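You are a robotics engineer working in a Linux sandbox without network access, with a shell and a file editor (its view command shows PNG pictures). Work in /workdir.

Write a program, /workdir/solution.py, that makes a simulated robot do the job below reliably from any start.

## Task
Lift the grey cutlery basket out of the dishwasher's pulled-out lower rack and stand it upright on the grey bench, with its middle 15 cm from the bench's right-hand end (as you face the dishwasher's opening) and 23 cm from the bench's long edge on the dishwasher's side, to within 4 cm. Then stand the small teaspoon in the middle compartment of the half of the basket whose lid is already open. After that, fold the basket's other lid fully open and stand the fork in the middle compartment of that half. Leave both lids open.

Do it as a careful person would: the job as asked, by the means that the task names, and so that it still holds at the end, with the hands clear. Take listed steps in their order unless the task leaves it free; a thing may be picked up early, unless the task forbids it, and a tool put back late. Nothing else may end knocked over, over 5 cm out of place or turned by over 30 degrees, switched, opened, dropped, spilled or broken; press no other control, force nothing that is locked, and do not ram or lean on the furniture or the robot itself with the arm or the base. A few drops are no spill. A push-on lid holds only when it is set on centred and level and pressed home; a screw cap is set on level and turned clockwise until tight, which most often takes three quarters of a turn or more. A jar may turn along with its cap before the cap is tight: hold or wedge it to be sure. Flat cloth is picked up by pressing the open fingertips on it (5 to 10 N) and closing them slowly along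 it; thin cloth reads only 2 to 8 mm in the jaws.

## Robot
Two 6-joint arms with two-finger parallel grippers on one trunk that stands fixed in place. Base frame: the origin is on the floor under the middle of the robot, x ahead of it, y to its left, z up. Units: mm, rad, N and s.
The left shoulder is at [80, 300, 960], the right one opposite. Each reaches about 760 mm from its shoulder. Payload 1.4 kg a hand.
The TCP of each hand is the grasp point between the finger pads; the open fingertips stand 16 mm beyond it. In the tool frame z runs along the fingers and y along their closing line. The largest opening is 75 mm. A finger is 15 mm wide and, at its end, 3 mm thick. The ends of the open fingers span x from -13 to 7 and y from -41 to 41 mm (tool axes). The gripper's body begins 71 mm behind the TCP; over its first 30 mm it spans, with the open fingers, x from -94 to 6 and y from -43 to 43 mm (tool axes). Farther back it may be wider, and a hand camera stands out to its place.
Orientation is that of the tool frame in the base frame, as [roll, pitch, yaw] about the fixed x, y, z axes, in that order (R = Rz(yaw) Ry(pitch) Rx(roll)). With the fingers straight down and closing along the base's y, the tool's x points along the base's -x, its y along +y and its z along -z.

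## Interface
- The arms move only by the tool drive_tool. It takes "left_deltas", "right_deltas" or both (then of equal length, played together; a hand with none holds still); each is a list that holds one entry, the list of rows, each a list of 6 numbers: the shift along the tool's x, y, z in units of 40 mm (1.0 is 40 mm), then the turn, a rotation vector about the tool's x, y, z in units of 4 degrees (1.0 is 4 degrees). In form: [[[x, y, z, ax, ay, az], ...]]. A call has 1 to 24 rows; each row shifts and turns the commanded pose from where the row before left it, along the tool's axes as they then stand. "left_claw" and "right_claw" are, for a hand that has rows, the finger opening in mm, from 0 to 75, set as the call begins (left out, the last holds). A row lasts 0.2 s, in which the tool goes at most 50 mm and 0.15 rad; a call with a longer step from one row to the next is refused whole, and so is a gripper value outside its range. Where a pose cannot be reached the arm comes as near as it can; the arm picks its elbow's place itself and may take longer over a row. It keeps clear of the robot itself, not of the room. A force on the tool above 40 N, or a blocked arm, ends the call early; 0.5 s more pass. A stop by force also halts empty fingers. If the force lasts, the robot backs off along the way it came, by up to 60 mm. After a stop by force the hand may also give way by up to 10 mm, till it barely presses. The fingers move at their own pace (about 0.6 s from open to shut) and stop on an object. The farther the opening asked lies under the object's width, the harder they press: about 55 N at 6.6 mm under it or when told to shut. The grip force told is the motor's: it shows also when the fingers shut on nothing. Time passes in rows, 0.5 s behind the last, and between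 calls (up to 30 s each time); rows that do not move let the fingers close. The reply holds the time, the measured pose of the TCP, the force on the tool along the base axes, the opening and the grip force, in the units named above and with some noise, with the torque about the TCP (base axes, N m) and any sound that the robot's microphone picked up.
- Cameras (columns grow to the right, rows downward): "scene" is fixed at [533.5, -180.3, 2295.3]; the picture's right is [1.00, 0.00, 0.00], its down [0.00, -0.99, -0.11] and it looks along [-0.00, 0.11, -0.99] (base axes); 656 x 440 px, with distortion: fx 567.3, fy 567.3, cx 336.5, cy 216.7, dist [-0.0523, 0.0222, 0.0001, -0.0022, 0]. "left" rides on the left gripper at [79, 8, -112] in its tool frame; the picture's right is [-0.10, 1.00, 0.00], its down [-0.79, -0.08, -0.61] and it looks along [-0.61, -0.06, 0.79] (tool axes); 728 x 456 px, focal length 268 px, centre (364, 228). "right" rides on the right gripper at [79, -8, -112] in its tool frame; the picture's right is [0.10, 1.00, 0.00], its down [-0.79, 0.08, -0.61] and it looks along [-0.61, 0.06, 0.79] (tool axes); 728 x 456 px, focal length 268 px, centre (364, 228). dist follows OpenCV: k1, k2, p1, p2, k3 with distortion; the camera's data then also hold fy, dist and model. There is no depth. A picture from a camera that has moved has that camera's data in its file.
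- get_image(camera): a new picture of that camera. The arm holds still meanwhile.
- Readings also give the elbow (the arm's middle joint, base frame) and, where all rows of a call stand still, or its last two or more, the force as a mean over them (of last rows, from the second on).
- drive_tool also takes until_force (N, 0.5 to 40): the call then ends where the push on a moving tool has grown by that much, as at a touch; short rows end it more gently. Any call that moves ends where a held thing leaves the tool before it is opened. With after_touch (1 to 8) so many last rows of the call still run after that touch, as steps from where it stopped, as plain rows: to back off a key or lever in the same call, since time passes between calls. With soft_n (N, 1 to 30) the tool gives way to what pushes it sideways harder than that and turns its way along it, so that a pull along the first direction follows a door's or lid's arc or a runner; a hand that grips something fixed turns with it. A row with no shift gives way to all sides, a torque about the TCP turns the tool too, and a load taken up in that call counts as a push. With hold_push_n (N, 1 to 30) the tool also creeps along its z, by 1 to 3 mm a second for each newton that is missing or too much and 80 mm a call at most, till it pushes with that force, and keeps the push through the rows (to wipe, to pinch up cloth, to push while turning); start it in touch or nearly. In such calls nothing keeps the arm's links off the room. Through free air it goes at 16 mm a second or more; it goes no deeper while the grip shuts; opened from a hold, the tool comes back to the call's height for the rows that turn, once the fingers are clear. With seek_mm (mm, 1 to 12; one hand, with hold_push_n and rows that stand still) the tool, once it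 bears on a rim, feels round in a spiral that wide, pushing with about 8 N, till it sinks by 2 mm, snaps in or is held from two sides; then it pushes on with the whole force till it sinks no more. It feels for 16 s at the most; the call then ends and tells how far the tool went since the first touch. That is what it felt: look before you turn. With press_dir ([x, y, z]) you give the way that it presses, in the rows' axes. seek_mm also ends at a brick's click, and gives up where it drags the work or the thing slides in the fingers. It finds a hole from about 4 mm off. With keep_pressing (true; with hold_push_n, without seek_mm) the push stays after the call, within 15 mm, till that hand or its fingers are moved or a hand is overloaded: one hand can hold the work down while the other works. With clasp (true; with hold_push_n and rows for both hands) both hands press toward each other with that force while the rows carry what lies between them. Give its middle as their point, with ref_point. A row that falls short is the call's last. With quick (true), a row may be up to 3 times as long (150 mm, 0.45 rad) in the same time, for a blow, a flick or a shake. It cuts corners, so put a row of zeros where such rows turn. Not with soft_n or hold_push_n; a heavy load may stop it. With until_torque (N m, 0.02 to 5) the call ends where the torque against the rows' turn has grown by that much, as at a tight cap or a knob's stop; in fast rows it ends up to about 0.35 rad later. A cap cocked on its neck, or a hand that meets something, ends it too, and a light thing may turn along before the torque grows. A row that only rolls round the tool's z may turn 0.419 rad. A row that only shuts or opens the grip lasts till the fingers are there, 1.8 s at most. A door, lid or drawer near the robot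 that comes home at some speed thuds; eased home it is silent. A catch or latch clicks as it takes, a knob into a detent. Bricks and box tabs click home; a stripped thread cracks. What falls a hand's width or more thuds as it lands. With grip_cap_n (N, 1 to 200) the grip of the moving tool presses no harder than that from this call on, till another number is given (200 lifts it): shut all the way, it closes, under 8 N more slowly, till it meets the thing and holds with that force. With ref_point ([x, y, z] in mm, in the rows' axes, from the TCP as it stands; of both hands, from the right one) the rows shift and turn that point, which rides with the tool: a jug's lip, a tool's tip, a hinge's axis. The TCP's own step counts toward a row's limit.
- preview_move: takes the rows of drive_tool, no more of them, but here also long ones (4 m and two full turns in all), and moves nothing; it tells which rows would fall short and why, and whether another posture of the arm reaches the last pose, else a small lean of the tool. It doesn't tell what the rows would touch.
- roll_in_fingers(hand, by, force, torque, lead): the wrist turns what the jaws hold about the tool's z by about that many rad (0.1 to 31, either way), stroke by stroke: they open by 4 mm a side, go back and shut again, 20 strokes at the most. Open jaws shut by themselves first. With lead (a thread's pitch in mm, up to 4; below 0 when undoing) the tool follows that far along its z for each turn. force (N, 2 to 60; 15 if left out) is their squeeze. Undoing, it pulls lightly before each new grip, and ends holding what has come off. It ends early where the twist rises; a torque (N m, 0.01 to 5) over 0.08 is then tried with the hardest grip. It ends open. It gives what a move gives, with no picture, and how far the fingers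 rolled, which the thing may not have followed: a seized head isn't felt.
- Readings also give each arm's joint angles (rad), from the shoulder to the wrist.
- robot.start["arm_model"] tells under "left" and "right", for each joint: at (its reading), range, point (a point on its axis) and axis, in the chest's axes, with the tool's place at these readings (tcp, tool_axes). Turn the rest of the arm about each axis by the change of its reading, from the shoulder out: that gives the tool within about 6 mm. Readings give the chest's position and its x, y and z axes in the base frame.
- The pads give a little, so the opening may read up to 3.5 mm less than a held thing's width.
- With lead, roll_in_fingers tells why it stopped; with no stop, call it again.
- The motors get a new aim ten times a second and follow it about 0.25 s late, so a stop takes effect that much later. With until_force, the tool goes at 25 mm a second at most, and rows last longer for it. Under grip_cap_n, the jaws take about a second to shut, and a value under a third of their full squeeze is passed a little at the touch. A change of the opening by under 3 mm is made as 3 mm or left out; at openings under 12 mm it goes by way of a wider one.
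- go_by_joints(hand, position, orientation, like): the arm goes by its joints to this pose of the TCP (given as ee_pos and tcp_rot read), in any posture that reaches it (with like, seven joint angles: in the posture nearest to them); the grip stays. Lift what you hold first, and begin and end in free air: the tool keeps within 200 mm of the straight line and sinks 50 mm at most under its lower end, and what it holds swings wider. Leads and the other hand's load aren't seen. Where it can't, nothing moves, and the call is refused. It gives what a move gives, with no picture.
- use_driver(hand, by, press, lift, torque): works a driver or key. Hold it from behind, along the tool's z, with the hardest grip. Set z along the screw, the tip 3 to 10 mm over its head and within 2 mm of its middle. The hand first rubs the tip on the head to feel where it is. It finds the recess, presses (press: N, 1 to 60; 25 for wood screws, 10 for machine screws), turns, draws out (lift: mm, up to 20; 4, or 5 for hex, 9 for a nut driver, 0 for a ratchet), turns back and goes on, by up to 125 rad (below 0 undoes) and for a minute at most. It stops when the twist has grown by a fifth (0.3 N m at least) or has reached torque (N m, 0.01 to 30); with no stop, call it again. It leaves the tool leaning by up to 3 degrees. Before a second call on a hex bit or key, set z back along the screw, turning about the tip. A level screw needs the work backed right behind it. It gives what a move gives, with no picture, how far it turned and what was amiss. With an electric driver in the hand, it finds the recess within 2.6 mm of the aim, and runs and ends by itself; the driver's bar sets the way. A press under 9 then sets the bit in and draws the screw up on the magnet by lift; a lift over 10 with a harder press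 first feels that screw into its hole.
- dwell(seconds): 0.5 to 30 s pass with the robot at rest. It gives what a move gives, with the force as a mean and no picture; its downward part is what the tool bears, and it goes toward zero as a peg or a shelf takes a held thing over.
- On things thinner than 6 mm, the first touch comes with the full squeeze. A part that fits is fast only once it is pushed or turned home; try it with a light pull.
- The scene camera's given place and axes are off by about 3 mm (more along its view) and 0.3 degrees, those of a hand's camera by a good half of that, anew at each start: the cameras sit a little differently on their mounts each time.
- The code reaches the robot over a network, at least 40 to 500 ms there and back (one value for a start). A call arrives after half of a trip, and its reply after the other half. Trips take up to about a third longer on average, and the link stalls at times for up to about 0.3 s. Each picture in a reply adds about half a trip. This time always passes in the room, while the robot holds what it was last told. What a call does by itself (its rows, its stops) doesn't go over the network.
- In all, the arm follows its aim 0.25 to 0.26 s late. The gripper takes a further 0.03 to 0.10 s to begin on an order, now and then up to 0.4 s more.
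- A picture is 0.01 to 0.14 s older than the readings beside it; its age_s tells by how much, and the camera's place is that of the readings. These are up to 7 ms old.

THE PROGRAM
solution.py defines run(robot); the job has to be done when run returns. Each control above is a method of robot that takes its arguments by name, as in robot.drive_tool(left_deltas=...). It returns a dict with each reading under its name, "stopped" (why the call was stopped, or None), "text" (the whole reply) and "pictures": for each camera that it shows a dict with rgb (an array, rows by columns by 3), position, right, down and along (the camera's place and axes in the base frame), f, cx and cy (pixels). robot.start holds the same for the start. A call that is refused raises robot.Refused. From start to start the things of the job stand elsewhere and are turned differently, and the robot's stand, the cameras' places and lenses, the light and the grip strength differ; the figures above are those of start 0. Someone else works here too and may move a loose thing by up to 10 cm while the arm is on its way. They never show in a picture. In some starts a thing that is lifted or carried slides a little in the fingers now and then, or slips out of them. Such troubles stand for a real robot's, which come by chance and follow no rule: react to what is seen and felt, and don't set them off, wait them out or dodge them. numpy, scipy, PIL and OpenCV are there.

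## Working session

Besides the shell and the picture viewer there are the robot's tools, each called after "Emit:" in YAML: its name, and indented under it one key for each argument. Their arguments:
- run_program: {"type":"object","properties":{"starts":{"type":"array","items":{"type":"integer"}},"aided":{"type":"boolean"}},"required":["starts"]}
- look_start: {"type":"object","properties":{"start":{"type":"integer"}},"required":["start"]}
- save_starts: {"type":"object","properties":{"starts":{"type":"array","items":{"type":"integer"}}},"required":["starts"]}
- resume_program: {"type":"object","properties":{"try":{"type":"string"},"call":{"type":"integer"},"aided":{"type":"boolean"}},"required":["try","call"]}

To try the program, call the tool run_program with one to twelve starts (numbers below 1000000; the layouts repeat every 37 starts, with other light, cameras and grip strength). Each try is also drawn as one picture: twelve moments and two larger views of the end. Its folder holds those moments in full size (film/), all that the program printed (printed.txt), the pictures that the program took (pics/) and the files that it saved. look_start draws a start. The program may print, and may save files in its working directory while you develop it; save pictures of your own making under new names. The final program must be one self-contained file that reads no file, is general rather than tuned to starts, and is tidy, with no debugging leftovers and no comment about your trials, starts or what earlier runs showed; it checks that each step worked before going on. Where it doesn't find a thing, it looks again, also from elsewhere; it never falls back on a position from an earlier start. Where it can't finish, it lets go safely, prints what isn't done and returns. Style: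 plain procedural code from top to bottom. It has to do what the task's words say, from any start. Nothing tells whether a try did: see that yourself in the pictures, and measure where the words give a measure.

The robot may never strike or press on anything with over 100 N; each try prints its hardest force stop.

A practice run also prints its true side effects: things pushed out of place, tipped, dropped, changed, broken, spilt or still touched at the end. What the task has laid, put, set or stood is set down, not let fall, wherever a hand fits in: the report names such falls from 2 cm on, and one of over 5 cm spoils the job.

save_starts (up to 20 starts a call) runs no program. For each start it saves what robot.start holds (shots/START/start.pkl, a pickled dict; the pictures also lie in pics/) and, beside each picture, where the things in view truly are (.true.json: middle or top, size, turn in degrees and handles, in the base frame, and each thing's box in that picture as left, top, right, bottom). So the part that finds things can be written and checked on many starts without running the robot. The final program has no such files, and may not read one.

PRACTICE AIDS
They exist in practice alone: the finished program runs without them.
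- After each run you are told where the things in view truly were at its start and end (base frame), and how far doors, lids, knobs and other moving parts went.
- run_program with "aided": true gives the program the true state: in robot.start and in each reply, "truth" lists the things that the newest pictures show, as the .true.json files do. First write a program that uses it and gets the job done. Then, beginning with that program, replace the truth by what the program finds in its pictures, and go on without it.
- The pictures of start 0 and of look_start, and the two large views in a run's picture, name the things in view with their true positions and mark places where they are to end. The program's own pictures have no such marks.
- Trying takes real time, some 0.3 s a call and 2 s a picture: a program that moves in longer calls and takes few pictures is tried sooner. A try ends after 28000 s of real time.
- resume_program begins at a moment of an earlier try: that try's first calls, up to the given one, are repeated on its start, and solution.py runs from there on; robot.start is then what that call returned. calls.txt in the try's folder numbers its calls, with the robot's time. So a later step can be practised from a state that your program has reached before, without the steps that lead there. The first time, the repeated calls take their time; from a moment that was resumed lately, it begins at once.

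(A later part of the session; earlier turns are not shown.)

```bash
cd /workdir && cat parts/25_cutlery* parts/30_planning* 
```

```text
# ---------------------------------------------------------------- finding the cutlery

def outline_of(name):
    """Points all round a piece of cutlery, in its own frame, and their outward normals."""
    shape = CUTLERY[name]
    loop = np.vstack([shape, shape[::-1] * [1, -1, 1], shape[:1]])
    run = np.r_[0, np.cumsum(norm(np.diff(loop, axis=0), axis=1))]
    places = np.arange(0, run[-1], 2.5)
    points, ahead = (np.stack([np.interp(places + more, run, column) for column in loop.T], 1) for more in (0, 0.1))
    return points, unit((ahead - points)[:, [1, 0, 2]] * [-1, 1, 0])


def outline_strength(cam, points, normals, poses, width):
    """For each pose, how well the picture has an edge all along the outline and a calm surface beyond."""
    edge, beside = (project(cam, apply_each(poses, spots)) for spots in (points, points + width * normals))
    inside, outside, beyond = (sample(cam['light'], edge + out * (beside - edge)) for out in (-1, 1, 3))
    shading = outside - beyond
    signs = np.nan_to_num(np.tanh(norm(inside - outside - 0.8 * shading, axis=2)) - np.tanh(norm(shading, axis=2)))
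    headward = points[:, 0] > np.percentile(points[:, 0], 58)
    parts = np.array([np.average(signs, 1, 1e-6 + (1 + 3 * normals[:, 0] ** 2) * (side * points[:, 1] > 0) * end)
                      for side in (1, -1) for end in (headward, ~headward)])
    return parts.mean(0) - 0.7 * parts.std(0)


def fit_outline(cam, points, normals, pose, spread):
    """The pose near a guess at which the outline fits best, and its strength; spread is in the pose's axes."""
    pixel = norm(pose[:3, 3] - cam['pose'][:3, 3]) / cam['lens'][0, 0]
    random, middle, deviation = np.random.default_rng(0), np.zeros(6), np.diag(spread)
    for width in np.geomspace(max(2.6, pixel), np.clip(2 * pixel, 1, max(1.65, pixel)), 9):
        tries = middle + random.normal(size=(400, 6)) @ deviation
        strength = outline_strength(cam, points, normals, pose @ pose_of(tries[:, :3], spin(tries[:, 3:])), width)
        best = tries[np.argsort(0.002 * np.square(tries / spread).sum(1) - strength)[:30]]
        middle, deviation = best.mean(0), np.linalg.cholesky(np.cov(best.T) + np.diag(np.square(spread)) * 1e-4).T
    pose = pose @ pose_of(middle[:3], spin(middle[3:]))
    return pose, outline_strength(cam, points, normals, pose[None], width)[0]


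def track_piece(cam, name, pose, pivot, spread):
    """Like fit_outline, for as much of a piece as is in view; spread is about a pivot in the piece's frame."""
    points, normals = outline_of(name)
    seen = in_view(cam, project(cam, apply(pose, points + 5 * normals))) & in_view(cam, project(cam, apply(pose, points + [6, 0, 0])))
    if seen.sum() < 30:
        return pose, 0
    found, strength = fit_outline(cam, points[seen] - pivot, normals[seen], pose @ pose_of(pivot), spread)
    return found @ pose_of(-pivot), strength


def within_bench(places):
    """How far each place is inside the bench's edges."""
    along, across = np.moveaxis(apply(inv(WORLD['bench']), places)[..., :2], -1, 0)
    return np.min([along, across, BENCH_WIDTH - across], 0)


def bare_bench(cam, places):
    """Whether each place is on the bench top and not hidden from the camera by the robot, the dishwasher or the basket."""
    eye, bare = cam['pose'][:3, 3], within_bench(places) > 2
    inverses, sizes = around_basket(cam['name'], 'bench', *CUTLERY)
    body, size = box(WORLD['basket'], (-90, 90), (-120, 120), (0, 135))
    for inverse, size in zip([*inverses, inv(body)], [*sizes, size]):
        size, start, way = size + 8, apply(inverse, eye), (places[::3, ::3] - eye) @ inverse[:3, :3].T + 1e-6
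        enter, leave = np.sort([(-size - start) / way, (size - start) / way], 0)
        passes = np.maximum(enter.max(-1), 0) > np.minimum(leave.min(-1), 1)
        bare &= np.kron(passes, np.ones((3, 3), bool))[:len(places), :len(places)]
    return bare


def find_cutlery(cam, centre, reach, height_doubt):
    """(merit, name, pose) of what looks like a fork or a teaspoon within reach of a place, the likeliest first."""
    step = 2.0
    span = np.arange(-reach - 120, reach + 120, step)
    places = np.stack([*np.meshgrid(span + centre[0], span + centre[1]), np.full((len(span), len(span)), BENCH_TOP)], -1)
    view = sample(cam['light'], project(cam, places + [0, 0, 7]))
    known = np.isfinite(view).all(2) & bare_bench(cam, places)
    if not known.any():
        return []
    view[~known] = np.median(view[known], 0)
    ground = cv2.medianBlur(np.uint8(np.clip(view * 36, 0, 255)), 25) / 36
    odd = np.float32(np.tanh(norm(view - ground, axis=2) / 0.8) * known)
    allowed = known & (norm(places[..., :2] - centre[:2], axis=2) < reach) & (within_bench(places) > 20)
    finds = []
    for name in CUTLERY:
        matches, tried = [], []
        for yaw in np.arange(0, 360, 4) * DEG:
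            body = np.zeros((115, 115), np.uint8)
            cv2.fillPoly(body, [np.int32(((outline_of(name)[0] @ turn(2, yaw).T)[:, :2] / step + 57) * 16)], 1, shift=4)
            ring = cv2.dilate(body, np.ones((11, 11))) - cv2.dilate(body, np.ones((3, 3)))
            score = cv2.filter2D(odd, -1, np.float32(body / body.sum() - 1.5 * ring / ring.sum())) * allowed
            matches.append((score.max(), places.reshape(-1, 3)[score.argmax()], yaw))
        for score, place, yaw in sorted(matches, key=lambda match: -match[0]):
            if len(tried) < 6 and score > 0.08 and all(norm(place - p) > 40 or abs(np.cos(yaw - y)) < 0.9 for p, y in tried):
                tried.append((place, yaw))
                for facing in (yaw, yaw + np.pi):
                    pose, strength = fit_outline(cam, *outline_of(name), upright(place, facing), [8, 3, height_doubt, 1e-3, 1e-3, 0.05])
                    finds.append((strength * (1.15 if name == 'fork' else 1), name, pose))
                    if strength < 0.03:
                        break
    distinct = []
    for find in sorted(finds, key=lambda find: -find[0]):
        if all((np.abs(apply(inv(pose), find[2][:3, 3])[:2]) > [90, 20]).any() for _, _, pose in distinct):
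            distinct.append(find)
    return distinct
# ---------------------------------------------------------------- keeping clear of things

def box(pose, xs, ys, zs):
    spans = np.array([xs, ys, zs], float)
    return pose @ pose_of(spans.mean(1)), np.ptp(spans, axis=1) / 2


def supposing(changes, function, *args):
    """What the function would give if the room were so changed."""
    real = dict(WORLD)
    WORLD.update(changes)
    try:
        return function(*args)
    finally:
        WORLD.update(real)


def obstacles(hand, skip=()):
    """Boxes round all that this hand's arm must not meet, but for the named things."""
    base = np.eye(4)
    things = {'robot': [box(base, (-80, 162), (-432, 432), (793, 856)), box(base, (-40, 40), (-40, 40), (856, 2000))]
              + [box(base, (12, 108), (y - 48, y + 48), (856, 925)) for y in (-300, 300)]}
    for beside in set(SIDE) - {hand}:
        tool, shoulder, elbow, wrist = links(beside, read_joints(beside) + ARM[beside]['offset'])[:4]
        things['arm', beside] = [box(tool, (-100, 100), (-62, 62), (-240, 16))]
        for a, b in ((shoulder, elbow), (elbow, wrist)):
            along = turn(2, heading(b - a)) @ turn(1, np.arccos(unit(b - a)[2]))
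            things['arm', beside].append(box(pose_of(a, along), (-60, 60), (-45, 45), (-45, norm(b - a) + 45)))
    if 'bench' in WORLD:
        washer = WORLD['washer']
        things['bench'] = [box(WORLD['bench'], (0, 1700), (0, BENCH_WIDTH), (-100, 0))]
        things['washer'] = [box(washer, (-300, 300), (-500, 138), (BENCH_TOP, 790)), box(washer, (-275, 275), (-500, 110), (790, 835)),
                            box(washer, (-305, 305), (-1100, -478), (0, 1650)), box(washer, (-95, 95), (-15, 12), (950, 1032))]
        things['rack'] = [box(washer, (-260, 260), (-500, 8), (835, 980))]
    if 'basket' in WORLD:
        basket = WORLD['basket']
        things['basket'] = [box(basket, (-3, 3), (-113, 113), (0, 120)), box(basket, (-13, 13), (-113, 113), (120, 131))]
        things['bar'] = [box(basket, (-10, 10), (-45, 45), (205, 219))]
        for half in (1, -1):
            things['basket'] += [box(basket, (half * 76, half * 81), (-113, 113), (0, 128)),
                                 box(basket, (-81, 81), (half * 28, half * 113), (0, 90)),
                                 box(basket, (-81, 81), (half * 108, half * 113), (90, 128)),
                                 box(basket, (-10, 10), (half * 100, half * 113), (128, 207))]
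            things['bar'].append(box(basket, (-10, 10), (half * 45, half * 100), (196, 216)))
            lid = hinge(basket, half, WORLD['lids'][half])
            things['basket'] += [box(lid, (0, LID_WIDTH), (-99, 99), (-3, 3)), box(lid, (LID_WIDTH, TAB_END), (-20, 20), (-3, 3))]
    for name, pose in WORLD['lying'].items():
        things[name] = [box(pose, CUTLERY[name][[0, -1], 0], (-14, 14), (0, CUTLERY[name][:, 2].max()))]
    for name, half in WORLD['standing'].items():
        things[name] = [box(WORLD['basket'], (half * 10, half * 110), (-60, 60), (90, np.ptp(CUTLERY[name][:, 0])))]
    boxes = [one for name, group in things.items() if name not in skip for one in group]
    return inv(np.array([pose for pose, _ in boxes])), np.array([size for _, size in boxes])


def around_basket(hand, *more):
    return obstacles(hand, skip=('basket', 'bar', *WORLD['standing'], *more))


def hand_balls(claw):
    """Balls (x, y, z, radius) in the tool frame that stand for the hand; those of the fingertips come first."""
    fin = [(5, 14), (-8, 14), (5, 5), (-15, 5), (5, -5), (-25, -5), (5, -15), (-35, -15), (5, -25), (-20, -25), (-46, -25),
           (5, -35), (-57, -35), (5, -45), (-30, -45), (-72, -45), (4, -55), (-20, -55), (-45, -55), (-70, -55), (-91, -55)]
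    balls = [(x, side * (claw / 2 + 2 + face * 0.3 * (14 - z)), z, 2) for x, z in fin for side in (1, -1) for face in (0, 1)]
    balls += [(x, y, -73, 12) for x in (-6, -32, -58, -84) for y in (-34, -11, 11, 34)]
    balls += [(-44, 0, z, 31) for z in (-105, -135, -165)]
    return np.array(balls + [(x, 0, -112, 12) for x in (0, 20, 40, 60)] + [(87, 0, -114, 22)], float)


def balls_of(name):
    """Balls on the basket's walls and floor or along a piece's edge, in its own frame."""
    if name in CUTLERY:
        return np.array([(*point, 1.5) for point in outline_of(name)[0][::3]])
    ring = [(x, y) for x in (-76, 76) for y in (-108, -54, 0, 54, 108)] + [(x, y) for x in (-25, 25) for y in (-108, 108)]
    floor = [(x, y, 5, 5) for x in (-25, 25) for y in (-54, 0, 54)]
    return np.array([(x, y, z, 5) for x, y in ring for z in (5, 70, 123)] + floor, float)


def carried(name, grip):
    """A thing's balls as seen from the tool that grips it so."""
    balls = balls_of(name)
    return np.c_[apply(inv(grip), balls[:, :3]), balls[:, 3]]


def arm_balls(hand, q, claw, load):
    """Centres and radii of balls round the hand, its load and the arm, for joint angles of shape (n, 6)."""
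    tool, shoulder, elbow, wrist, knuckle, motor = links(hand, q)
    local = np.vstack([hand_balls(claw), load])
    centres = apply_each(tool, local[:, :3])
    limbs = [(knuckle + 70 * motor, 38), (wrist + 50 * motor, 35), (wrist, 42), (elbow, 55), ((shoulder + elbow) / 2, 40)]
    limbs += [(elbow + part * (wrist - elbow), 38) for part in (0.2, 0.4, 0.6, 0.8)]
    return np.concatenate([centres, np.stack([c for c, _ in limbs], 1)], 1), np.r_[local[:, 3], [r for _, r in limbs]]


def box_distance(boxes, points):
    """Signed distance from each point to the nearest box."""
    flat, nearest = points.reshape(-1, 3).T.astype(np.float32), np.inf
    for inverse, size in zip(*map(np.float32, boxes)):
        over = np.abs(inverse[:3, :3] @ flat + inverse[:3, 3:]) - size[:, None]
        nearest = np.minimum(nearest, np.sqrt(np.square(np.maximum(over, 0)).sum(0)) + np.minimum(over.max(0), 0))
    return nearest.reshape(points.shape[:-1])


def room_to_stand(name, poses):
    """The room round a thing in each of these poses on the bench, toward other things and toward the bench's edges."""
    balls = balls_of(name)
    points = apply_each(poses, balls[:, :3])
    boxes = around_basket(None, 'bench') if name == 'basket' else obstacles(None, skip=('bench', name))
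    return np.minimum(box_distance(boxes, points) - balls[:, 3], within_bench(points)).min(1)


def clearance(hand, q, boxes, claw, load=NO_LOAD, tips=True):
    """The room that the arm has at each set of joint angles, toward the boxes and toward its own links."""
    centres, radii = arm_balls(hand, q + ARM[hand]['offset'], claw, load)
    gaps = (box_distance(boxes, centres) - radii)[:, 0 if tips else 16:].min(1)
    shoulder, elbow, wrist = links(hand, q + ARM[hand]['offset'])[1:4]
    outlying = np.r_[0, len(hand_balls(claw)) - 1 + np.arange(len(load) + 1)]
    for a, b in ((shoulder - [0, 0, 60], elbow), (elbow, wrist)):
        offset, limb = centres[:, outlying] - a[:, None], (b - a)[:, None]
        part = np.clip((offset * limb).sum(2) / np.square(limb).sum(2), 0, 1)[..., None]
        gaps = np.minimum(gaps, (norm(offset - part * limb, axis=2) - radii[outlying] - 35).min(1))
    outward = np.sum((links(hand, q)[4] - shoulder) * turn(2, SIDE[hand] * q[:, 0])[:, :, 0], 1)
    return np.minimum(gaps, outward - 10)


def joint_room(q):
    """How far the nearest joint is from its limit, or the elbow from being straight."""
    return np.nan_to_num(np.minimum(np.minimum(q - JOINT_LOW, JOINT_HIGH - q).min(-1), q[..., 2] - 0.42), nan=-1)


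def ease(hand, poses, boxes, claw, load=NO_LOAD, tips=True):
    """A mark in mm for each of n ways through k tool poses, shape (n, k, 4, 4); above zero it can be done."""
    q = joints_to_reach(hand, poses)
    spare_reach = np.nan_to_num(516 * (1 - np.cos(q[..., 2] / 2 - 0.12)))
    marks = np.minimum(200 * (joint_room(q) - 1.5 * DEG), 1.3 * spare_reach - 3).min(1)
    able = marks > -5
    if able.any():
        gaps = clearance(hand, q[able].reshape(-1, 6), boxes, claw, load, tips)
        marks[able] = np.minimum(marks[able], gaps.reshape(able.sum(), -1).min(1))
    return marks


def whim(count):
    """Random additions to marks, which grow with each setback so that a choice that failed is not made for ever."""
    return np.random.default_rng(WORLD['setbacks']).normal(size=count) * min(2 * WORLD['setbacks'], 6)


def joint_way(start, end, step):
    """Joint angles from start to end, the end included, so close that the tool moves by about step between them."""
    count = int(np.abs(end - start) @ [400, 350, 300, 200, 150, 60] / step) + 1
    return np.linspace(start, end, count + 1)[1:]


def route(hand, start, goal):
    """Sets of joint angles that lead to the goal through free air, or None."""
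    boxes, claw, load = obstacles(hand), ARM[hand]['claw'], ARM[hand]['load']
    ends, widening = np.array([start, goal]), 50 / (1 + WORLD['setbacks'] / 2)
    end_gaps = clearance(hand, ends, boxes, claw, load)

    def free(a, b):
        q = joint_way(a, b, 25)
        needed = np.minimum(30, (end_gaps - 3 + widening * norm(q[:, None] - ends, axis=2)).min(1))
        return all((clearance(hand, q[k::4], boxes, claw, load) > needed[k::4]).all() for k in range(min(4, len(q))))

    def straightened(way):
        if len(way) < 3:
            return way[1:]
        skip = next(k for k in range(len(way) - 1, 0, -1) if k == 1 or free(way[0], way[k]))
        return [way[skip]] + straightened(way[skip:])

    if free(start, goal):
        return [goal]
    random, trees = np.random.default_rng(WORLD['setbacks']), ([[start]], [[goal]])
    for k in range(800):
        own, opposite = trees[k % 2], trees[1 - k % 2]
        way = own[-1 if random.random() < 0.5 else random.integers(len(own))]
        vias = np.clip(way[-1] + random.normal(size=(16, 6)) * random.uniform(0.05, 0.35), JOINT_LOW + 3 * DEG, JOINT_HIGH - 3 * DEG)
        worth = np.minimum(clearance(hand, vias, boxes, claw, load), 70) - 30 * norm(vias - opposite[0][0], axis=1)
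        via = vias[np.argmax(worth - 1000 * (joint_room(vias) < 0))]
        if free(way[-1], via):
            own.append(way + [via])
            for onward in (opposite[0], min(opposite, key=lambda other_way: norm(other_way[-1] - via))):
                if free(via, onward[-1]):
                    return straightened((own[-1] + onward[::-1])[::1 - 2 * (k % 2)])
    return None
```

```bash
cd /workdir && cat parts/40_motion* parts/45_looking*
```

```text
# ---------------------------------------------------------------- moving

def read_pose(hand):
    return pose_of(NOW[hand + '_ee_pos'], Rotation.from_euler('xyz', NOW[hand + '_tcp_rot']).as_matrix())


def read_joints(hand):
    q = joints_for(hand, read_pose(hand))
    return q if np.isfinite(q).all() else np.delete(NOW[hand + '_joint angles'], 2)


def true_tool(hand, q):
    return tool_at(hand, q + ARM[hand]['offset'])


def joints_to_reach(hand, poses):
    return joints_for(hand, poses) - ARM[hand]['offset']


def tool_now(hand):
    return true_tool(hand, read_joints(hand))


def tool_aimed(hand):
    return true_tool(hand, ARM[hand]['aim'])


def rest_where_it_is(hand):
    ARM[hand].update(sent=read_pose(hand), aim=read_joints(hand), bias=np.zeros(6), lean=np.zeros(6))


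def drive(hand, way, claw=None, **options):
    """Plays sets of joint angles as rows, with allowances for sag and friction."""
    arm = ARM[hand]
    if claw is not None:
        arm['claw'], options[hand + '_claw'] = claw, float(claw)
    rows = []
    for q in way:
        arm['lean'] = np.where(np.abs(q - arm['aim']) > 0.001, np.sign(q - arm['aim']), arm['lean'])
        command = np.clip(q + arm['bias'] + FRICTION * arm['lean'], JOINT_LOW + 0.002, JOINT_HIGH - 0.002)
        for pose in between(arm['sent'], tool_at(hand, command), 45, 0.14):
            move = inv(arm['sent']) @ pose
            rows.append(np.r_[move[:3, 3] / 40, spin_vector(move[:3, :3]) / (4 * DEG)].tolist())
            arm['sent'] = pose
        arm['aim'] = q
    for first in range(0, len(rows), 24):
        NOW.update(WORLD['robot'].drive_tool(**{hand + '_deltas': [rows[first:first + 24]]}, **options))
        if NOW['stopped'] or 'out of reach' in NOW['text']:
            rest_where_it_is(hand)
            arm['trail'] += list(way[:norm(way - arm['aim'], axis=1).argmin()])
            raise Setback('the %s arm was stopped: %s' % (hand, NOW['stopped'] or 'out of reach'))
    arm['trail'] += list(way)


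def apart(first, second, lever):
    """How far two poses differ; a turn counts as much as it moves the lever's end."""
    miss = inv(first) @ second
    return max(norm(miss[:3, 3]), lever * norm(spin_vector(miss[:3, :3])))


def settle(hand, within):
    """Leads the soft arm on till its readings are at the aim, unless it presses on something."""
    arm = ARM[hand]
    for _ in range(4):
        if apart(tool_aimed(hand), tool_now(hand), 100) < within or norm(NOW[hand + '_force']) > 22:
            return
        error = arm['aim'] - read_joints(hand)
        arm['lean'] = np.where(np.abs(error) > 0.0015, np.sign(error), arm['lean'])
        arm['bias'] = np.clip(arm['bias'] + 0.9 * error, -0.1, 0.1)
        drive(hand, [arm['aim']])


def glide(hand, poses, step=25.0, within=2.0, claw=None):
    """Moves the tool in straight lines through the poses."""
    stops = [tool_aimed(hand)] + list(np.reshape(poses, (-1, 4, 4)))
    way = joints_to_reach(hand, np.concatenate([between(a, b, step) for a, b in zip(stops, stops[1:])]))
    if not np.isfinite(way).all() or (way < JOINT_LOW - 0.03).any() or (way > JOINT_HIGH + 0.03).any():
        raise Setback('the %s arm cannot follow the line' % hand)
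    drive(hand, way, claw)
    if within:
        settle(hand, within)


def travel(hand, goal, within=3.0, claw=None):
    """Goes through free air to a tool pose or to a set of joint angles."""
    goal = goal if np.ndim(goal) == 1 else joints_to_reach(hand, goal)
    vias = route(hand, ARM[hand]['aim'], goal) if np.isfinite(goal).all() else None
    if vias is None:
        raise Setback('the %s arm finds no free way' % hand)
    stops = [ARM[hand]['aim']] + vias
    if not ARM[hand]['holds']:
        ARM[hand]['trail'] = stops[:1]
    drive(hand, np.concatenate([joint_way(a, b, 55) for a, b in zip(stops, stops[1:])]), claw)
    if apart(ARM[hand]['sent'], read_pose(hand), 400) > 18:
        rest_where_it_is(hand)
        raise Setback('the %s arm has not come where it was sent' % hand)
    if within:
        settle(hand, within)


def set_claw(hand, claw, **options):
    drive(hand, [ARM[hand]['aim']] * 3, claw, **options)
    return NOW[hand + '_opening']


def park(hand):
    parked = PARKED - [WORLD['aside'], 0, 0, 0, 0, 0]
    if np.abs(ARM[hand]['aim'] - parked).max() > 0.02:
        travel(hand, parked, within=None)
        ARM[hand]['trail'] = []


def lag(hand):
    """How far the tool stays above its aim."""
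    return tool_now(hand)[2, 3] - tool_aimed(hand)[2, 3]


def sink_to_touch(hand, most, expected=np.inf, firmly=5.0):
    """Lowers the hand till it no longer follows its aim and a push from below is felt.

    At first, and well above the height at which the tool is expected to stop, it may be only friction that holds it.
    """
    likely, force = min(tool_now(hand)[2, 3] - 4, expected + 7), NOW[hand + '_force'][2]
    for _ in range(int(most / 4)):
        before = lag(hand)
        glide(hand, shifted(tool_aimed(hand), [0, 0, -4]), within=None)
        felt = tool_now(hand)[2, 3] < likely and NOW[hand + '_force'][2] > 2.6
        if lag(hand) > (min(max(firmly, before + 2.6), 3 * firmly + 1) if felt else 18) or NOW[hand + '_force'][2] > force + 15:
            return
    raise Setback('the %s hand meets nothing below it' % hand)


def check_grip(hand, name):
    least, most = (8, 26) if name == 'basket' else (EMPTY, 18)
    if not least < NOW[hand + '_opening'] < most:
        raise Setback('the %s hand does not hold the %s: it is %.1f mm open' % (hand, name, NOW[hand + '_opening']))


def note_hold(hand, name, grip):
    """Notes what the hand holds, and how: grip is the tool's pose in the thing's frame."""
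    ARM[hand].update(holds=name, grip=grip, load=carried(name, grip))


def take_hold(hand, name, grip):
    set_claw(hand, 0)
    check_grip(hand, name)
    note_hold(hand, name, grip)
    ARM[hand].update(approach=ARM[hand]['trail'], trail=[ARM[hand]['aim']])


def let_go(hand, claw):
    """Stops pressing, then opens the hand."""
    ARM[hand].update(aim=read_joints(hand), lean=np.zeros(6))
    drive(hand, [ARM[hand]['aim']] * 2)
    ARM[hand].update(holds=None, load=NO_LOAD, trail=[])
    set_claw(hand, claw)


def held_pose(hand):
    return tool_now(hand) @ inv(ARM[hand]['grip'])


def retrace(hand, keep):
    """Takes the arm back along its trail, of which so many places are kept."""
    trail = ARM[hand]['trail']
    if keep < len(trail):
        drive(hand, trail[keep - 1:][::-1])
        ARM[hand]['trail'] = trail[:keep]


def come_free(hand):
    """Puts back what the hand still holds, and draws the hand back till it has room."""
    arm, stopped = ARM[hand], NOW.get('stopped')
    if arm['holds'] and set_claw(hand, 0) > EMPTY:
        heights = tool_at(hand, np.array(arm['trail']))[:, 2, 3]
        retrace(hand, np.argmax(heights >= min(heights[0] + 35, heights.max())) + 1)
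        sink_to_touch(hand, 90, heights[0])
        let_go(hand, 45)
        arm['trail'] = arm['approach']
    arm.update(holds=None, load=NO_LOAD)
    if arm['trail']:
        trail = np.array(arm['trail'] + [arm['aim']])
        gaps = clearance(hand, trail, obstacles(hand), max(arm['claw'], 28))
        if gaps[-1] < 10 and arm['claw'] < 28:
            set_claw(hand, 28)
        away = norm(tool_at(hand, trail)[:, :3, 3] - read_pose(hand)[:3, 3], axis=1) >= 30 * bool(stopped)
        roomy = np.flatnonzero(away & (gaps > 25))
        retrace(hand, roomy[-1] + 1 if len(roomy) else gaps.argmax() + 1)
    arm['trail'] = []


def other(hand):
    return 'left' if hand == 'right' else 'right'
# ---------------------------------------------------------------- looking

def calibrate(hand):
    """Fits the offsets of the arm's joints to all that its camera has seen of the room's edges."""
    arm = ARM[hand]
    q, seen, weight = (np.array(column) for column in zip(*arm['sightings']))

    def misfit(offset):
        twist = spin_vector(seen @ tool_at(hand, q + offset)[:, :3, :3].transpose(0, 2, 1))
        stray = tool_at(hand, AT_WORK + offset)[:3, 3] - tool_at(hand, AT_WORK)[:3, 3]
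        return np.r_[(weight @ twist[..., None]).ravel(), offset / OFFSET_SPREAD, stray / 6]
    arm['offset'] = least_squares(misfit, arm['offset'], loss='soft_l1', f_scale=1.5).x


def look(hand):
    """A picture from the hand's camera; it also improves the arm's calibration, unless the arm is loaded."""
    arm = ARM[hand]
    cam = camera_of(WORLD['robot'].get_image(camera=hand), hand)
    read = cam['pose'] @ inv(arm['mount'])
    q = joints_for(hand, read)
    hide_hand(cam, read, NOW[hand + '_opening'])
    cam['pose'] = true_tool(hand, q) @ arm['mount']
    if not len(arm['load']):
        twist, doubt = camera_twist(cam, room_yaws())
        weight = inv(np.linalg.cholesky(doubt + np.eye(3) * (0.25 * DEG) ** 2))
        arm['sightings'].append((q, spin(twist) @ true_tool(hand, q)[:3, :3], weight))
        calibrate(hand)
    cam['pose'] = true_tool(hand, q) @ arm['mount']
    return cam


def room_yaws():
    return [heading(WORLD[name][:, 0]) for name in ('washer', 'bench')]


def look_from(hand, eye, points, near):
    """Takes a picture of the points from about the given place, in a posture not far from the near one."""
    mount, random, count = ARM[hand]['mount'], np.random.default_rng(len(ARM[hand]['sightings'])), 6000
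    eyes = eye + random.normal(size=(count, 3)) * random.uniform(10, 90, (count, 1))
    way = unit(points.mean(0) - eyes)
    rot = pointing(heading(way.T), -np.arcsin(way[:, 2]), random.uniform(-np.pi, np.pi, count)) @ turn(1, random.uniform(0.1, 0.4, count))
    poses = pose_of(eyes - rot @ mount[:3, 3], rot)
    x, y, z = np.moveaxis((points - eyes[:, None]) @ rot @ mount[:3, :3], -1, 0)
    outside = np.maximum(np.maximum(np.abs(x / z) - 1.1, np.abs(y / z + 0.47) - 0.3), 0).max(1)
    q = joints_to_reach(hand, poses)
    cost = norm(eyes - eye, axis=1) / 50 + norm(q - near, axis=1) + 50 * outside + 100 * (joint_room(q) < 4 * DEG)
    likely = np.argsort(cost)[:500]
    room = ease(hand, poses[likely, None], obstacles(hand), ARM[hand]['claw'], ARM[hand]['load'])
    if room.max() < 15:
        raise Setback('the %s arm finds no place to look from' % hand)
    travel(hand, poses[likely[np.argmin(cost[likely] + np.maximum(35 - room, 0) / 6 + 100 * (room < 15))]], within=None)
    return look(hand)


def scene_picture():
    cam = camera_of(WORLD['robot'].get_image(camera='scene'), 'scene')
    cam['pose'] = WORLD.setdefault('scene camera', cam['pose'])
    return cam


def look_from_above():
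    """A picture from the scene camera, with both arms out of the way."""
    for hand in SIDE:
        park(hand)
    return scene_picture()


def survey():
    """Finds the dishwasher, the bench and the basket, and squares the scene camera with them."""
    for _ in range(3):
        cam = look_from_above()
        for squared in (False, True):
            found = find_dishwasher(cam)
            bench = find_bench(cam, found[0]) if found else None
            if bench is None:
                break
            WORLD.update(washer=found[0], basket=found[1], bench=bench)
            if squared:
                return
            cam['pose'][:3, :3] = spin(camera_twist(cam, room_yaws())[0]) @ cam['pose'][:3, :3]
    raise Setback('the dishwasher, the basket or the bench is not in sight')


def spot_basket(cam):
    """Takes the basket's place from the scene camera's picture; tells whether it showed it."""
    bars = [(abs(length - 226), middle, yaw) for foot in (BENCH_TOP, RACK_FLOOR) for middle, yaw, length in teal_bars(cam, foot + BAR_MIDDLE)
            if floor_under(middle) == foot]
    for misfit, middle, yaw in sorted(bars, key=lambda bar: bar[0]):
        across = yaw + np.pi / 2 * np.sign(turn(2, yaw)[:, 1] @ WORLD['basket'][:3, 0])
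        basket = fit_basket(cam, upright(middle - [0, 0, BAR_MIDDLE], across), [10, 10, 1, 0.01, 0.01, 0.1])
        if misfit < 25 and basket is not None:
            WORLD['basket'] = upright(basket[:3, 3], heading(basket[:, 0]))
            return True
    return False


def floor_under(place):
    """The height at which a basket would stand at the place; None over the dishwasher's door."""
    x, y, _ = apply(inv(WORLD['washer']), place)
    return BENCH_TOP if abs(x) > 300 or y > 138 else RACK_FLOOR if y < -40 else None


def find_basket():
    """Finds the basket from above, in the rack or on the bench; if it does not show, the arms are parked differently."""
    for _ in range(4):
        if spot_basket(look_from_above()):
            return
        WORLD['aside'] = 65 * DEG - WORLD['aside']
    raise Setback('the basket is not to be seen standing anywhere')


def note_basket(cam):
    """Takes the basket's pose from a hand's picture; tells whether it showed the basket about where it should be."""
    found = fit_basket(cam, WORLD['basket'], [14, 14, 10, 0.004, 0.004, 0.02])
    print('basket seen', None if found is None else (found - WORLD['basket'])[:3, 3], np.array(getattr(fit_basket, 'info', [0])[:3]) * [100, 100, 1])  #D
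    if found is None or norm((found - WORLD['basket'])[:2, 3]) > 35:
        return False
    WORLD['basket'] = found
    return True


def handle_in_view(hand, poses):
    """Whether the hand's camera has most of the basket's handle broadside before it from each of the tool poses."""
    bar = np.array([(0, y, BAR_MIDDLE - BAR_BOW * (y / POST) ** 2) for y in range(-100, 101, 20)])
    basket = inv(poses @ ARM[hand]['mount']) @ WORLD['basket']
    points = apply_each(basket, bar)
    x, y, z = np.moveaxis(points, -1, 0)
    broadside = np.abs(np.sum(unit(points[:, 5]) * basket[:, :3, 1], 1)) < 0.7
    return broadside & (((np.abs(x) < 1.25 * z) & (-0.78 * z < y) & (y < -0.05 * z)).sum(1) >= 8)


def confirm_basket(cam):
    """Like note_basket; where the basket is not in its place, sees from above where it is, and gives the step up."""
    if not note_basket(cam):
        spot_basket(scene_picture())
        raise Setback('the %s hand does not see the basket where it was' % cam['name'])


def measure_basket(hand, pose, half=None):
    """Measures the basket from the side of one half, with the camera of a hand that is bound for the pose; gives the picture."""
    half = half or np.sign(apply(inv(WORLD['basket']), links(hand, AT_WORK)[1])[0])
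    corners = [(x, y, z) for x, z in ((0, 215), (half * 75, 128)) for y in (-115, 115)]
    eye = np.array([(200, 0, 300), (240, 50, 260), (180, -50, 370)])[WORLD['setbacks'] % 3] * [half, 1, 1]
    cam = look_from(hand, apply(WORLD['basket'], eye), apply(WORLD['basket'], corners), joints_to_reach(hand, pose))
    confirm_basket(cam)
    return cam


def measure_lid(hand, pose, half):
    """Like measure_basket; notes and gives the angle of that half's lid."""
    cam = measure_basket(hand, pose, half)
    angle, fit = lid_angle(cam, WORLD['basket'], half)
    print('lid', half, angle / DEG, fit)  #D
    if fit < 0.3:
        raise Setback('the lid is not to be seen clearly')
    WORLD['lids'][half] = min(angle, LID_OPEN)
    return angle


def find_piece(name):
    """Looks for the piece on the bench, first from above, then from nearby with a hand's camera; tells whether it is there."""
    def leads(finds):
        return [pose[:3, 3] for merit, kind, pose in sorted(finds, key=lambda find: -find[0] - 0.2 * (find[1] == name)) if merit > 0.11]

    places, tried = leads(find_cutlery(look_from_above(), np.array([330, 0]), 520, 0.1))[:3], []
    places += list(apply(WORLD['bench'], [(x, y, 0) for y in (450, 620, 260, 80) for x in (90, 320)]))
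    while places and len(tried) < 14:
        place = places.pop(0)
        if any(norm(place - before) < 40 for before in tried):
            continue
        tried.append(place)
        hand = 'left' if place[1] > -60 else 'right'
        park(other(hand))
        square = place + np.array([(-90, 0, 0), (90, 0, 0), (0, -90, 0), (0, 90, 0)])
        try:
            finds = find_cutlery(look_from(hand, place + [0, 0, 300], square, AT_WORK), place, 200, 6)
        except Setback:
            continue
        seen = {kind: pose for merit, kind, pose in finds[::-1] if merit > 0.26}
        WORLD['lying'].update({kind: pose for kind, pose in seen.items() if kind not in WORLD['standing']})
        print('find', name, place, [(kind, round(merit, 2), pose[:2, 3].round()) for merit, kind, pose in finds if merit > 0.08])  #D
        if name in seen:
            return True
        places = leads([find for find in finds if find[0] <= 0.26])[:1] + places
    return False
```

```bash
cd /workdir && cat parts/50_basket* parts/55_lids*
```

```text
# ---------------------------------------------------------------- the basket

def basket_goal():
    return apply(WORLD['bench'], [150, 230, 0])


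def bar_grips():
    """Tool poses in the basket's frame that pinch the bar from above and below, coming over the shut lid."""
    skew, roll = combinations(np.arange(-60, 61, 5) * DEG, [np.pi / 2, -np.pi / 2])
    grips = backed(pose_of([0, 0, BAR_MIDDLE], pointing(np.pi + skew, 0, roll)), 7)
    balls = hand_balls(45)[16:]
    gaps = box_distance(obstacles(None, skip=('bar',)), apply_each(WORLD['basket'] @ grips, balls[:, :3])) - balls[:, 3]
    if gaps.min(1).max() < 3:
        raise Setback('the handle of the basket cannot be reached')
    return grips[gaps.min(1) >= 3]


def top_grips():
    """Tool poses in the basket's frame that pinch the sides of the bar from above, beside the lids' tabs."""
    y, slope, roll = combinations([-35, 35], np.arange(50, 131, 10) * DEG, [0, np.pi])
    return pose_of(np.c_[0 * y, y, 203 + 0 * y], pointing(np.pi / 2, slope, roll)) @ pose_of(-FINGERTIP)


def top_marks(stands):
    """Marks for holding the basket from above, by stand, hand and grip."""
    poses = (stands[:, None] @ top_grips()).reshape(-1, 4, 4)
    ways = np.stack([poses, backed(poses, 50)], 1)
    marks = np.stack([ease(hand, ways, around_basket(hand), 50).reshape(len(stands), -1) for hand in SIDE], 1)
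    return np.minimum(marks, 30) - 15 * np.abs(top_grips()[:, 1, 2])


def leaning(stands, lean):
    return stands @ pose_of([0, 0, 0], turn(1, -lean))


def hold_marks(stands, grips, leans=LEANS):
    """Marks for holding the basket where it stands, by stand, hand, grip and how far it leans away from the hand."""
    poses = leaning(stands[:, None, None], leans) @ grips[:, None]
    ways = np.stack([shifted(backed(poses, 45), np.outer(leans, [0, 0, -120])), poses, shifted(poses, [0, 0, 170])], 3).reshape(-1, 3, 4, 4)
    marks = np.stack([ease(hand, ways, around_basket(hand), 45).reshape(len(stands), len(grips), -1) for hand in SIDE], 1)
    return np.minimum(marks, 30) - 6 * np.abs(grips[:, None, 1, 2]) - 60 * leans


def stands_at_goal():
    """For each way the basket may face, its roomiest pose at the goal, and that room."""
    yaws = heading(WORLD['washer'][:, 0]) + np.arange(0, 360, 10) * DEG
    yaw, dx, dy = combinations(yaws, np.arange(-30, 31, 4), np.arange(-30, 31, 4))
    stands = upright(basket_goal() + np.c_[dx, dy, 0 * dx], yaw)
    room = np.minimum(room_to_stand('basket', stands), 1.2 * (36 - np.hypot(dx, dy))).reshape(len(yaws), -1)
    return stands.reshape(len(yaws), -1, 4, 4)[range(len(yaws)), room.argmax(1)], room.max(1)


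def prospects(stand):
    """A mark for how well the rest of the job can be done with the basket standing so."""
    shut, opened = {'basket': stand}, {'basket': stand, 'lids': BOTH_OPEN}
    standing = [max(supposing(opened, plan_standing, hand, name, end_grips(name)[0])[0] for hand in SIDE) for name in CUTLERY]
    return min(supposing(shut, plan_lid, 1)[0], 2.5 * min(standing))


def plan_stand():
    """The basket's pose at the goal that leaves the most room for setting it down and for the rest of the job."""
    grips = bar_grips()
    stands, room = stands_at_goal()
    here, there = hold_marks(WORLD['basket'][None], grips, LEANS[:1]), hold_marks(stands, grips)
    worth = np.minimum(room, np.maximum(np.minimum(here, there).max((1, 2, 3)), 0) + 10)
    judged = []
    while worth.argmax() not in judged:
        judged.append(worth.argmax())
        worth[judged[-1]] = min(worth.max(), prospects(stands[judged[-1]]))
    print('stand', stands[worth.argmax()][:3, 3], heading(stands[worth.argmax()][:, 0]) / DEG, 'worth', worth.max(), room[worth.argmax()], len(judged))  #D
    return stands[worth.argmax()]


def level_way(hand, start, stand, grip):
    """Tool poses that carry the basket level from the start to above the stand on the roomiest of many bows, or None."""
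    ways = bows(start, shifted(stand @ grip, [0, 0, start[2, 3] - BENCH_TOP - BAR_MIDDLE]), 400, [105, 105, 45, 0.6])
    marks = ease(hand, ways[:, ::-3], around_basket(hand), 14, carried('basket', shifted(grip, [0, 0, SAG])))
    return ways[np.argmax(np.minimum(marks, 35) - np.linspace(0, 8, len(ways)))] if marks.max() > 4 else None


def plan_carry():
    """The hand, the grip and the basket's pose for setting it down: at its stand, or where it can be taken on from above."""
    grips, direct = bar_grips(), WORLD['stand'][None]
    here = hold_marks(WORLD['basket'][None], grips, LEANS[:1])
    x, y, yaw = combinations(np.arange(100, 520, 40), np.arange(130, 620, 40), np.arange(0, 360, 20) * DEG)
    others = WORLD['bench'] @ upright(np.c_[x, y, 0 * x], yaw)
    others = others[supposing({'lying': {}}, room_to_stand, 'basket', others) > 20]
    onward = np.minimum(top_marks(others), top_marks(direct)).max((1, 2))
    for stands, most in ((direct, np.array([30])), (others, onward)):
        marks = np.minimum(np.minimum(here, hold_marks(stands, grips)), most[:, None, None, None])
        cost = np.array([apart(stand, WORLD['stand'], 150) / 10 for stand in stands]) + 15 * (room_to_stand('basket', stands) < 20)
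        worth = marks - cost[:, None, None, None] - 1000 * (marks < 0)
        for place in zip(*np.unravel_index(np.argsort(-worth, axis=None)[:12], marks.shape)):
            hand, grip, stand = list(SIDE)[place[1]], grips[place[2]], leaning(stands[place[0]], LEANS[place[3]])
            if marks[place] > 0 and level_way(hand, shifted(WORLD['basket'] @ grip, [0, 0, LIFT]), stand, grip) is not None:
                print('carry', hand, grip[:3, 2] * 57, grip[2, 1], LEANS[place[3]] / DEG, stand[:3, 3], heading(stand[:, 0]) / DEG, marks[place])  #D
                return hand, grip, stand
    raise Setback('there is no way to bring the basket to its place')


def take_basket(hand, grip):
    """Grips the basket by its handle and lifts it."""
    if measure_lid(hand, WORLD['basket'] @ grip, 1) > LID_OPEN / 2:
        raise Setback('a lid stands in the way of the handle')
    viewpoint = WORLD['basket'] @ grip @ pose_of([55, 0, -80])
    if ease(hand, viewpoint[None, None], obstacles(hand), 75)[0] > 15:
        travel(hand, viewpoint, claw=75)
        confirm_basket(look(hand))
    travel(hand, backed(WORLD['basket'] @ grip, 45), claw=45)
    glide(hand, backed(WORLD['basket'] @ grip, 25), within=1.5)
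    glide(hand, WORLD['basket'] @ grip, step=10, within=1.5)
    take_hold(hand, 'basket', grip)
    glide(hand, shifted(tool_aimed(hand), [0, 0, LIFT]), step=12, within=None)
    show(hand, 'lifted')  #D
    check_grip(hand, 'basket')


def sight_held_basket(hand):
    """Sees from above where the basket hangs, and notes that as the hand's grip on it."""
    check_grip(hand, 'basket')
    held = held_pose(hand)
    seen = fit_basket(scene_picture(), held, [15, 15, 2, 0.01, 0.01, 0.1])
    if seen is not None:
        miss = (seen - held)[:3] @ [0, 0, BAR_MIDDLE, 1] * [1, 1, 0]
        print('held miss', miss, (heading(seen[:, 0]) - heading(held[:, 0])) / DEG)  #D
        twist = turn(2, heading(seen[:, 0]) - heading(held[:, 0]))
        note_hold(hand, 'basket', inv(pose_of(held[:3, 3] + miss, twist @ held[:3, :3])) @ tool_now(hand))


def set_basket_down(hand, stand):
    """Carries the basket to the stand, lowers it there and draws the hand back."""
    way = level_way(hand, tool_aimed(hand), stand, ARM[hand]['grip'])
    if way is None:
        raise Setback('there is no room to carry the basket')
    glide(hand, way, step=20, within=None)
    for height in (205, 190, 130, 75, 30):
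        sag = lag(hand)
        glide(hand, shifted(stand @ ARM[hand]['grip'], [0, 0, height - sag]), step=15, within=None)
        show(hand, 'foot miss %s' % (held_pose(hand) - stand)[:3, 3])  #D
        if lag(hand) > max(sag, 0) + 12:
            raise Setback('the basket meets something on its way down')
        if height in (205, 130):
            sight_held_basket(hand)
    sink_to_touch(hand, 100, firmly=1.5)
    show(hand, 'touch')  #D
    if held_pose(hand)[2, 3] > BENCH_TOP + 35:
        raise Setback('the basket rests on something other than the bench')
    WORLD['basket'] = upright(stand[:3, 3], heading(stand[:, 0]))
    glide(hand, shifted(tool_aimed(hand), (WORLD['basket'] - stand)[:3] @ [81, 0, BAR_MIDDLE, 1]), step=4, within=None)
    show(hand, 'righted')  #D
    let_go(hand, 36)
    show(hand, 'let go')  #D
    glide(hand, backed(tool_aimed(hand), 45), step=12, within=None)


def plan_shift():
    """The hand, the top grip and the basket's poses for bringing it low over the bench to its stand, or part of the way."""
    spread = min(apart(WORLD['basket'], WORLD['stand'], 150) / 200, 1) * np.array([70, 70, 0, 0.4])
    ways, plans = bows(WORLD['basket'], WORLD['stand'], 500, spread), []
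    room = room_to_stand('basket', shifted(ways, [0, 0, HOP]).reshape(-1, 4, 4)).reshape(len(ways), -1)
    roomy = np.minimum(room, 20).mean(1) + np.minimum(room.min(1), 20) - np.linspace(0, 6, len(ways))
    for k in np.argsort(-roomy)[:8]:
        so_far = np.minimum.accumulate(top_marks(np.concatenate([[WORLD['basket']], ways[k]])))[1:]
        marks = np.minimum(so_far, 100 * (room_to_stand('basket', ways[k])[:, None, None] + 3))
        worth = marks + whim(marks.shape) + roomy[k] + 25 * np.arange(len(marks))[:, None, None] - 2000 * (marks < 0)
        last, side, grip = np.unravel_index(worth.argmax(), worth.shape)
        plans.append((worth.max(), marks[last, side, grip], list(SIDE)[side], top_grips()[grip], ways[k, :last + 1]))
    _, mark, hand, grip, way = max(plans, key=lambda plan: plan[0])
    print('shift', len(way), len(ways[0]), mark, hand, apply(grip, FINGERTIP), grip[:3, 2], 'room', room.min(1).max())  #D
    if mark < 0:
        raise Setback('there is no way to bring the basket to its place')
    return hand, grip, way


def shift_basket():
    """Takes the basket by its handle from above and brings it toward its stand."""
    hand, grip, way = plan_shift()
    from_above = WORLD['basket']
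    measure_basket(hand, backed(from_above @ grip, 45))
    way = shifted(way, (WORLD['basket'] - from_above)[:3, 3])
    travel(hand, backed(WORLD['basket'] @ grip, 50), claw=50)
    glide(hand, backed(WORLD['basket'] @ grip, 28), step=12, within=1.5)
    glide(hand, WORLD['basket'] @ grip, step=8, within=None)
    show(hand, 'at bar')  #D
    if lag(hand) > 7:
        raise Setback('the %s hand does not come round the handle' % hand)
    take_hold(hand, 'basket', grip)
    show(hand, 'holds')  #D
    glide(hand, shifted(tool_aimed(hand), [0, 0, HOP]), step=8)
    show(hand, 'hop')  #D
    for part in np.array_split(shifted(way, [0, 0, HOP]), 1 + len(way) // 6):
        glide(hand, part @ grip, step=12, within=None)
        show(hand, 'carried')  #D
        if apart(tool_aimed(hand), tool_now(hand), 100) > 20:
            raise Setback('the basket meets something on its way')
        settle(hand, 3)
    check_grip(hand, 'basket')
    glide(hand, shifted(way[-1] @ grip, [0, 0, 15]), step=8, within=None)
    sink_to_touch(hand, 60, firmly=1.5)
    show(hand, 'touch')  #D
    WORLD['basket'] = way[-1]
    let_go(hand, 45)
    glide(hand, backed(tool_aimed(hand), 50), step=12, within=None)


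def place_basket():
    """Sees to it that the basket stands at its goal."""
    for _ in range(5):
        find_basket()
        print('basket off by', (WORLD['basket'][:3, 3] - basket_goal()))  #D
        if WORLD['basket'][2, 3] > BENCH_TOP + 40:
            WORLD['stand'] = supposing({'lying': {}}, plan_stand)
            hand, grip, stand = plan_carry()
            for name in list(WORLD['lying']):
                make_room(name, upright(stand[:3, 3], heading(stand[:, 0])))
            take_basket(hand, grip)
            set_basket_down(hand, stand)
        elif apart(WORLD['basket'], WORLD['stand'], 110) > 15 + 5 * WORLD['setbacks'] or norm((WORLD['basket'][:3, 3] - basket_goal())[:2]) > 35:
            shift_basket()
        else:
            return
    raise Setback('the basket does not stand at its place')
# ---------------------------------------------------------------- the lids

def plan_lid(half, count=3000):
    """The mark, hand and tool poses of the best way for shut fingers to come under the lid's tab and sweep it open."""
    random, basket, start = np.random.default_rng(0), WORLD['basket'], WORLD['lids'][half]
    skew, pitch, roll = random.uniform([-1.2, 0, -np.pi], [1.2, 0.6, np.pi], (count, 3)).T
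    rot = basket[:3, :3] @ pointing(np.pi * (half > 0) + skew, pitch, roll)
    tips = [apply(hinge(basket, half, start), [[TAB_END + 22, 0, -26], [TAB_END - 5, 0, -24], [TAB_END - 5, 0, 8]])]
    tips += [apply(hinge(basket, half, angle), [[LID_WIDTH + 1, 0, 0]]) for angle in np.linspace(min(start + 0.3, LID_OPEN), LID_OPEN, 6)]
    tips += [apply(hinge(basket, half, LID_OPEN), [[TAB_END, 0, -45]])]
    ways = pose_of(np.vstack(tips) - (rot @ FINGERTIP)[:, None], rot[:, None])
    options = []
    for hand in SIDE:
        marks = ease(hand, ways[:, [0, 1, 5, -2, -1]], around_basket(hand), 0)
        able = np.flatnonzero(marks > 0)
        if len(able):
            close = supposing({'lids': BOTH_OPEN}, obstacles, hand)
            marks[able] = np.minimum(marks[able], 4 * ease(hand, ways[able][:, [1, 3, 5, -2]], close, 0, tips=False))
        choice = np.argmax(np.minimum(marks, 30) - 30 * pitch - 8 * np.maximum(np.cos(roll), 0) - 15 * np.abs(skew) - 100 * (marks < 5))
        options.append((marks[choice] - 4 * abs(skew[choice]) - 100 * (marks[choice] < 0), hand, ways[choice]))
    return max(options, key=lambda option: option[0])


def open_lid(half):
    """Sees to it that the lid of the half stands fully open."""
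    for _ in range(3):
        place_basket()
        mark, hand, way = plan_lid(half)
        if measure_lid(hand, way[-1], half) > LID_OPEN - 7 * DEG:
            return
        mark, sweeper, way = plan_lid(half)
        print('lid plan', mark, sweeper, (inv(WORLD['basket']) @ way[0])[:3, 2] * 57)  #D
        if mark < -20:
            raise Setback('the lid is out of reach')
        if sweeper == hand:
            set_claw(hand, 0)
            travel(hand, way[0], within=1.5)
            glide(hand, way[1], step=8, within=1.5)
            glide(hand, way[2:-1], step=6, within=None)
            show(hand, 'swept')  #D
            WORLD['lids'][half] = LID_OPEN
            glide(hand, way[-1], step=12, within=None)
    raise Setback('the lid is not fully open')
```

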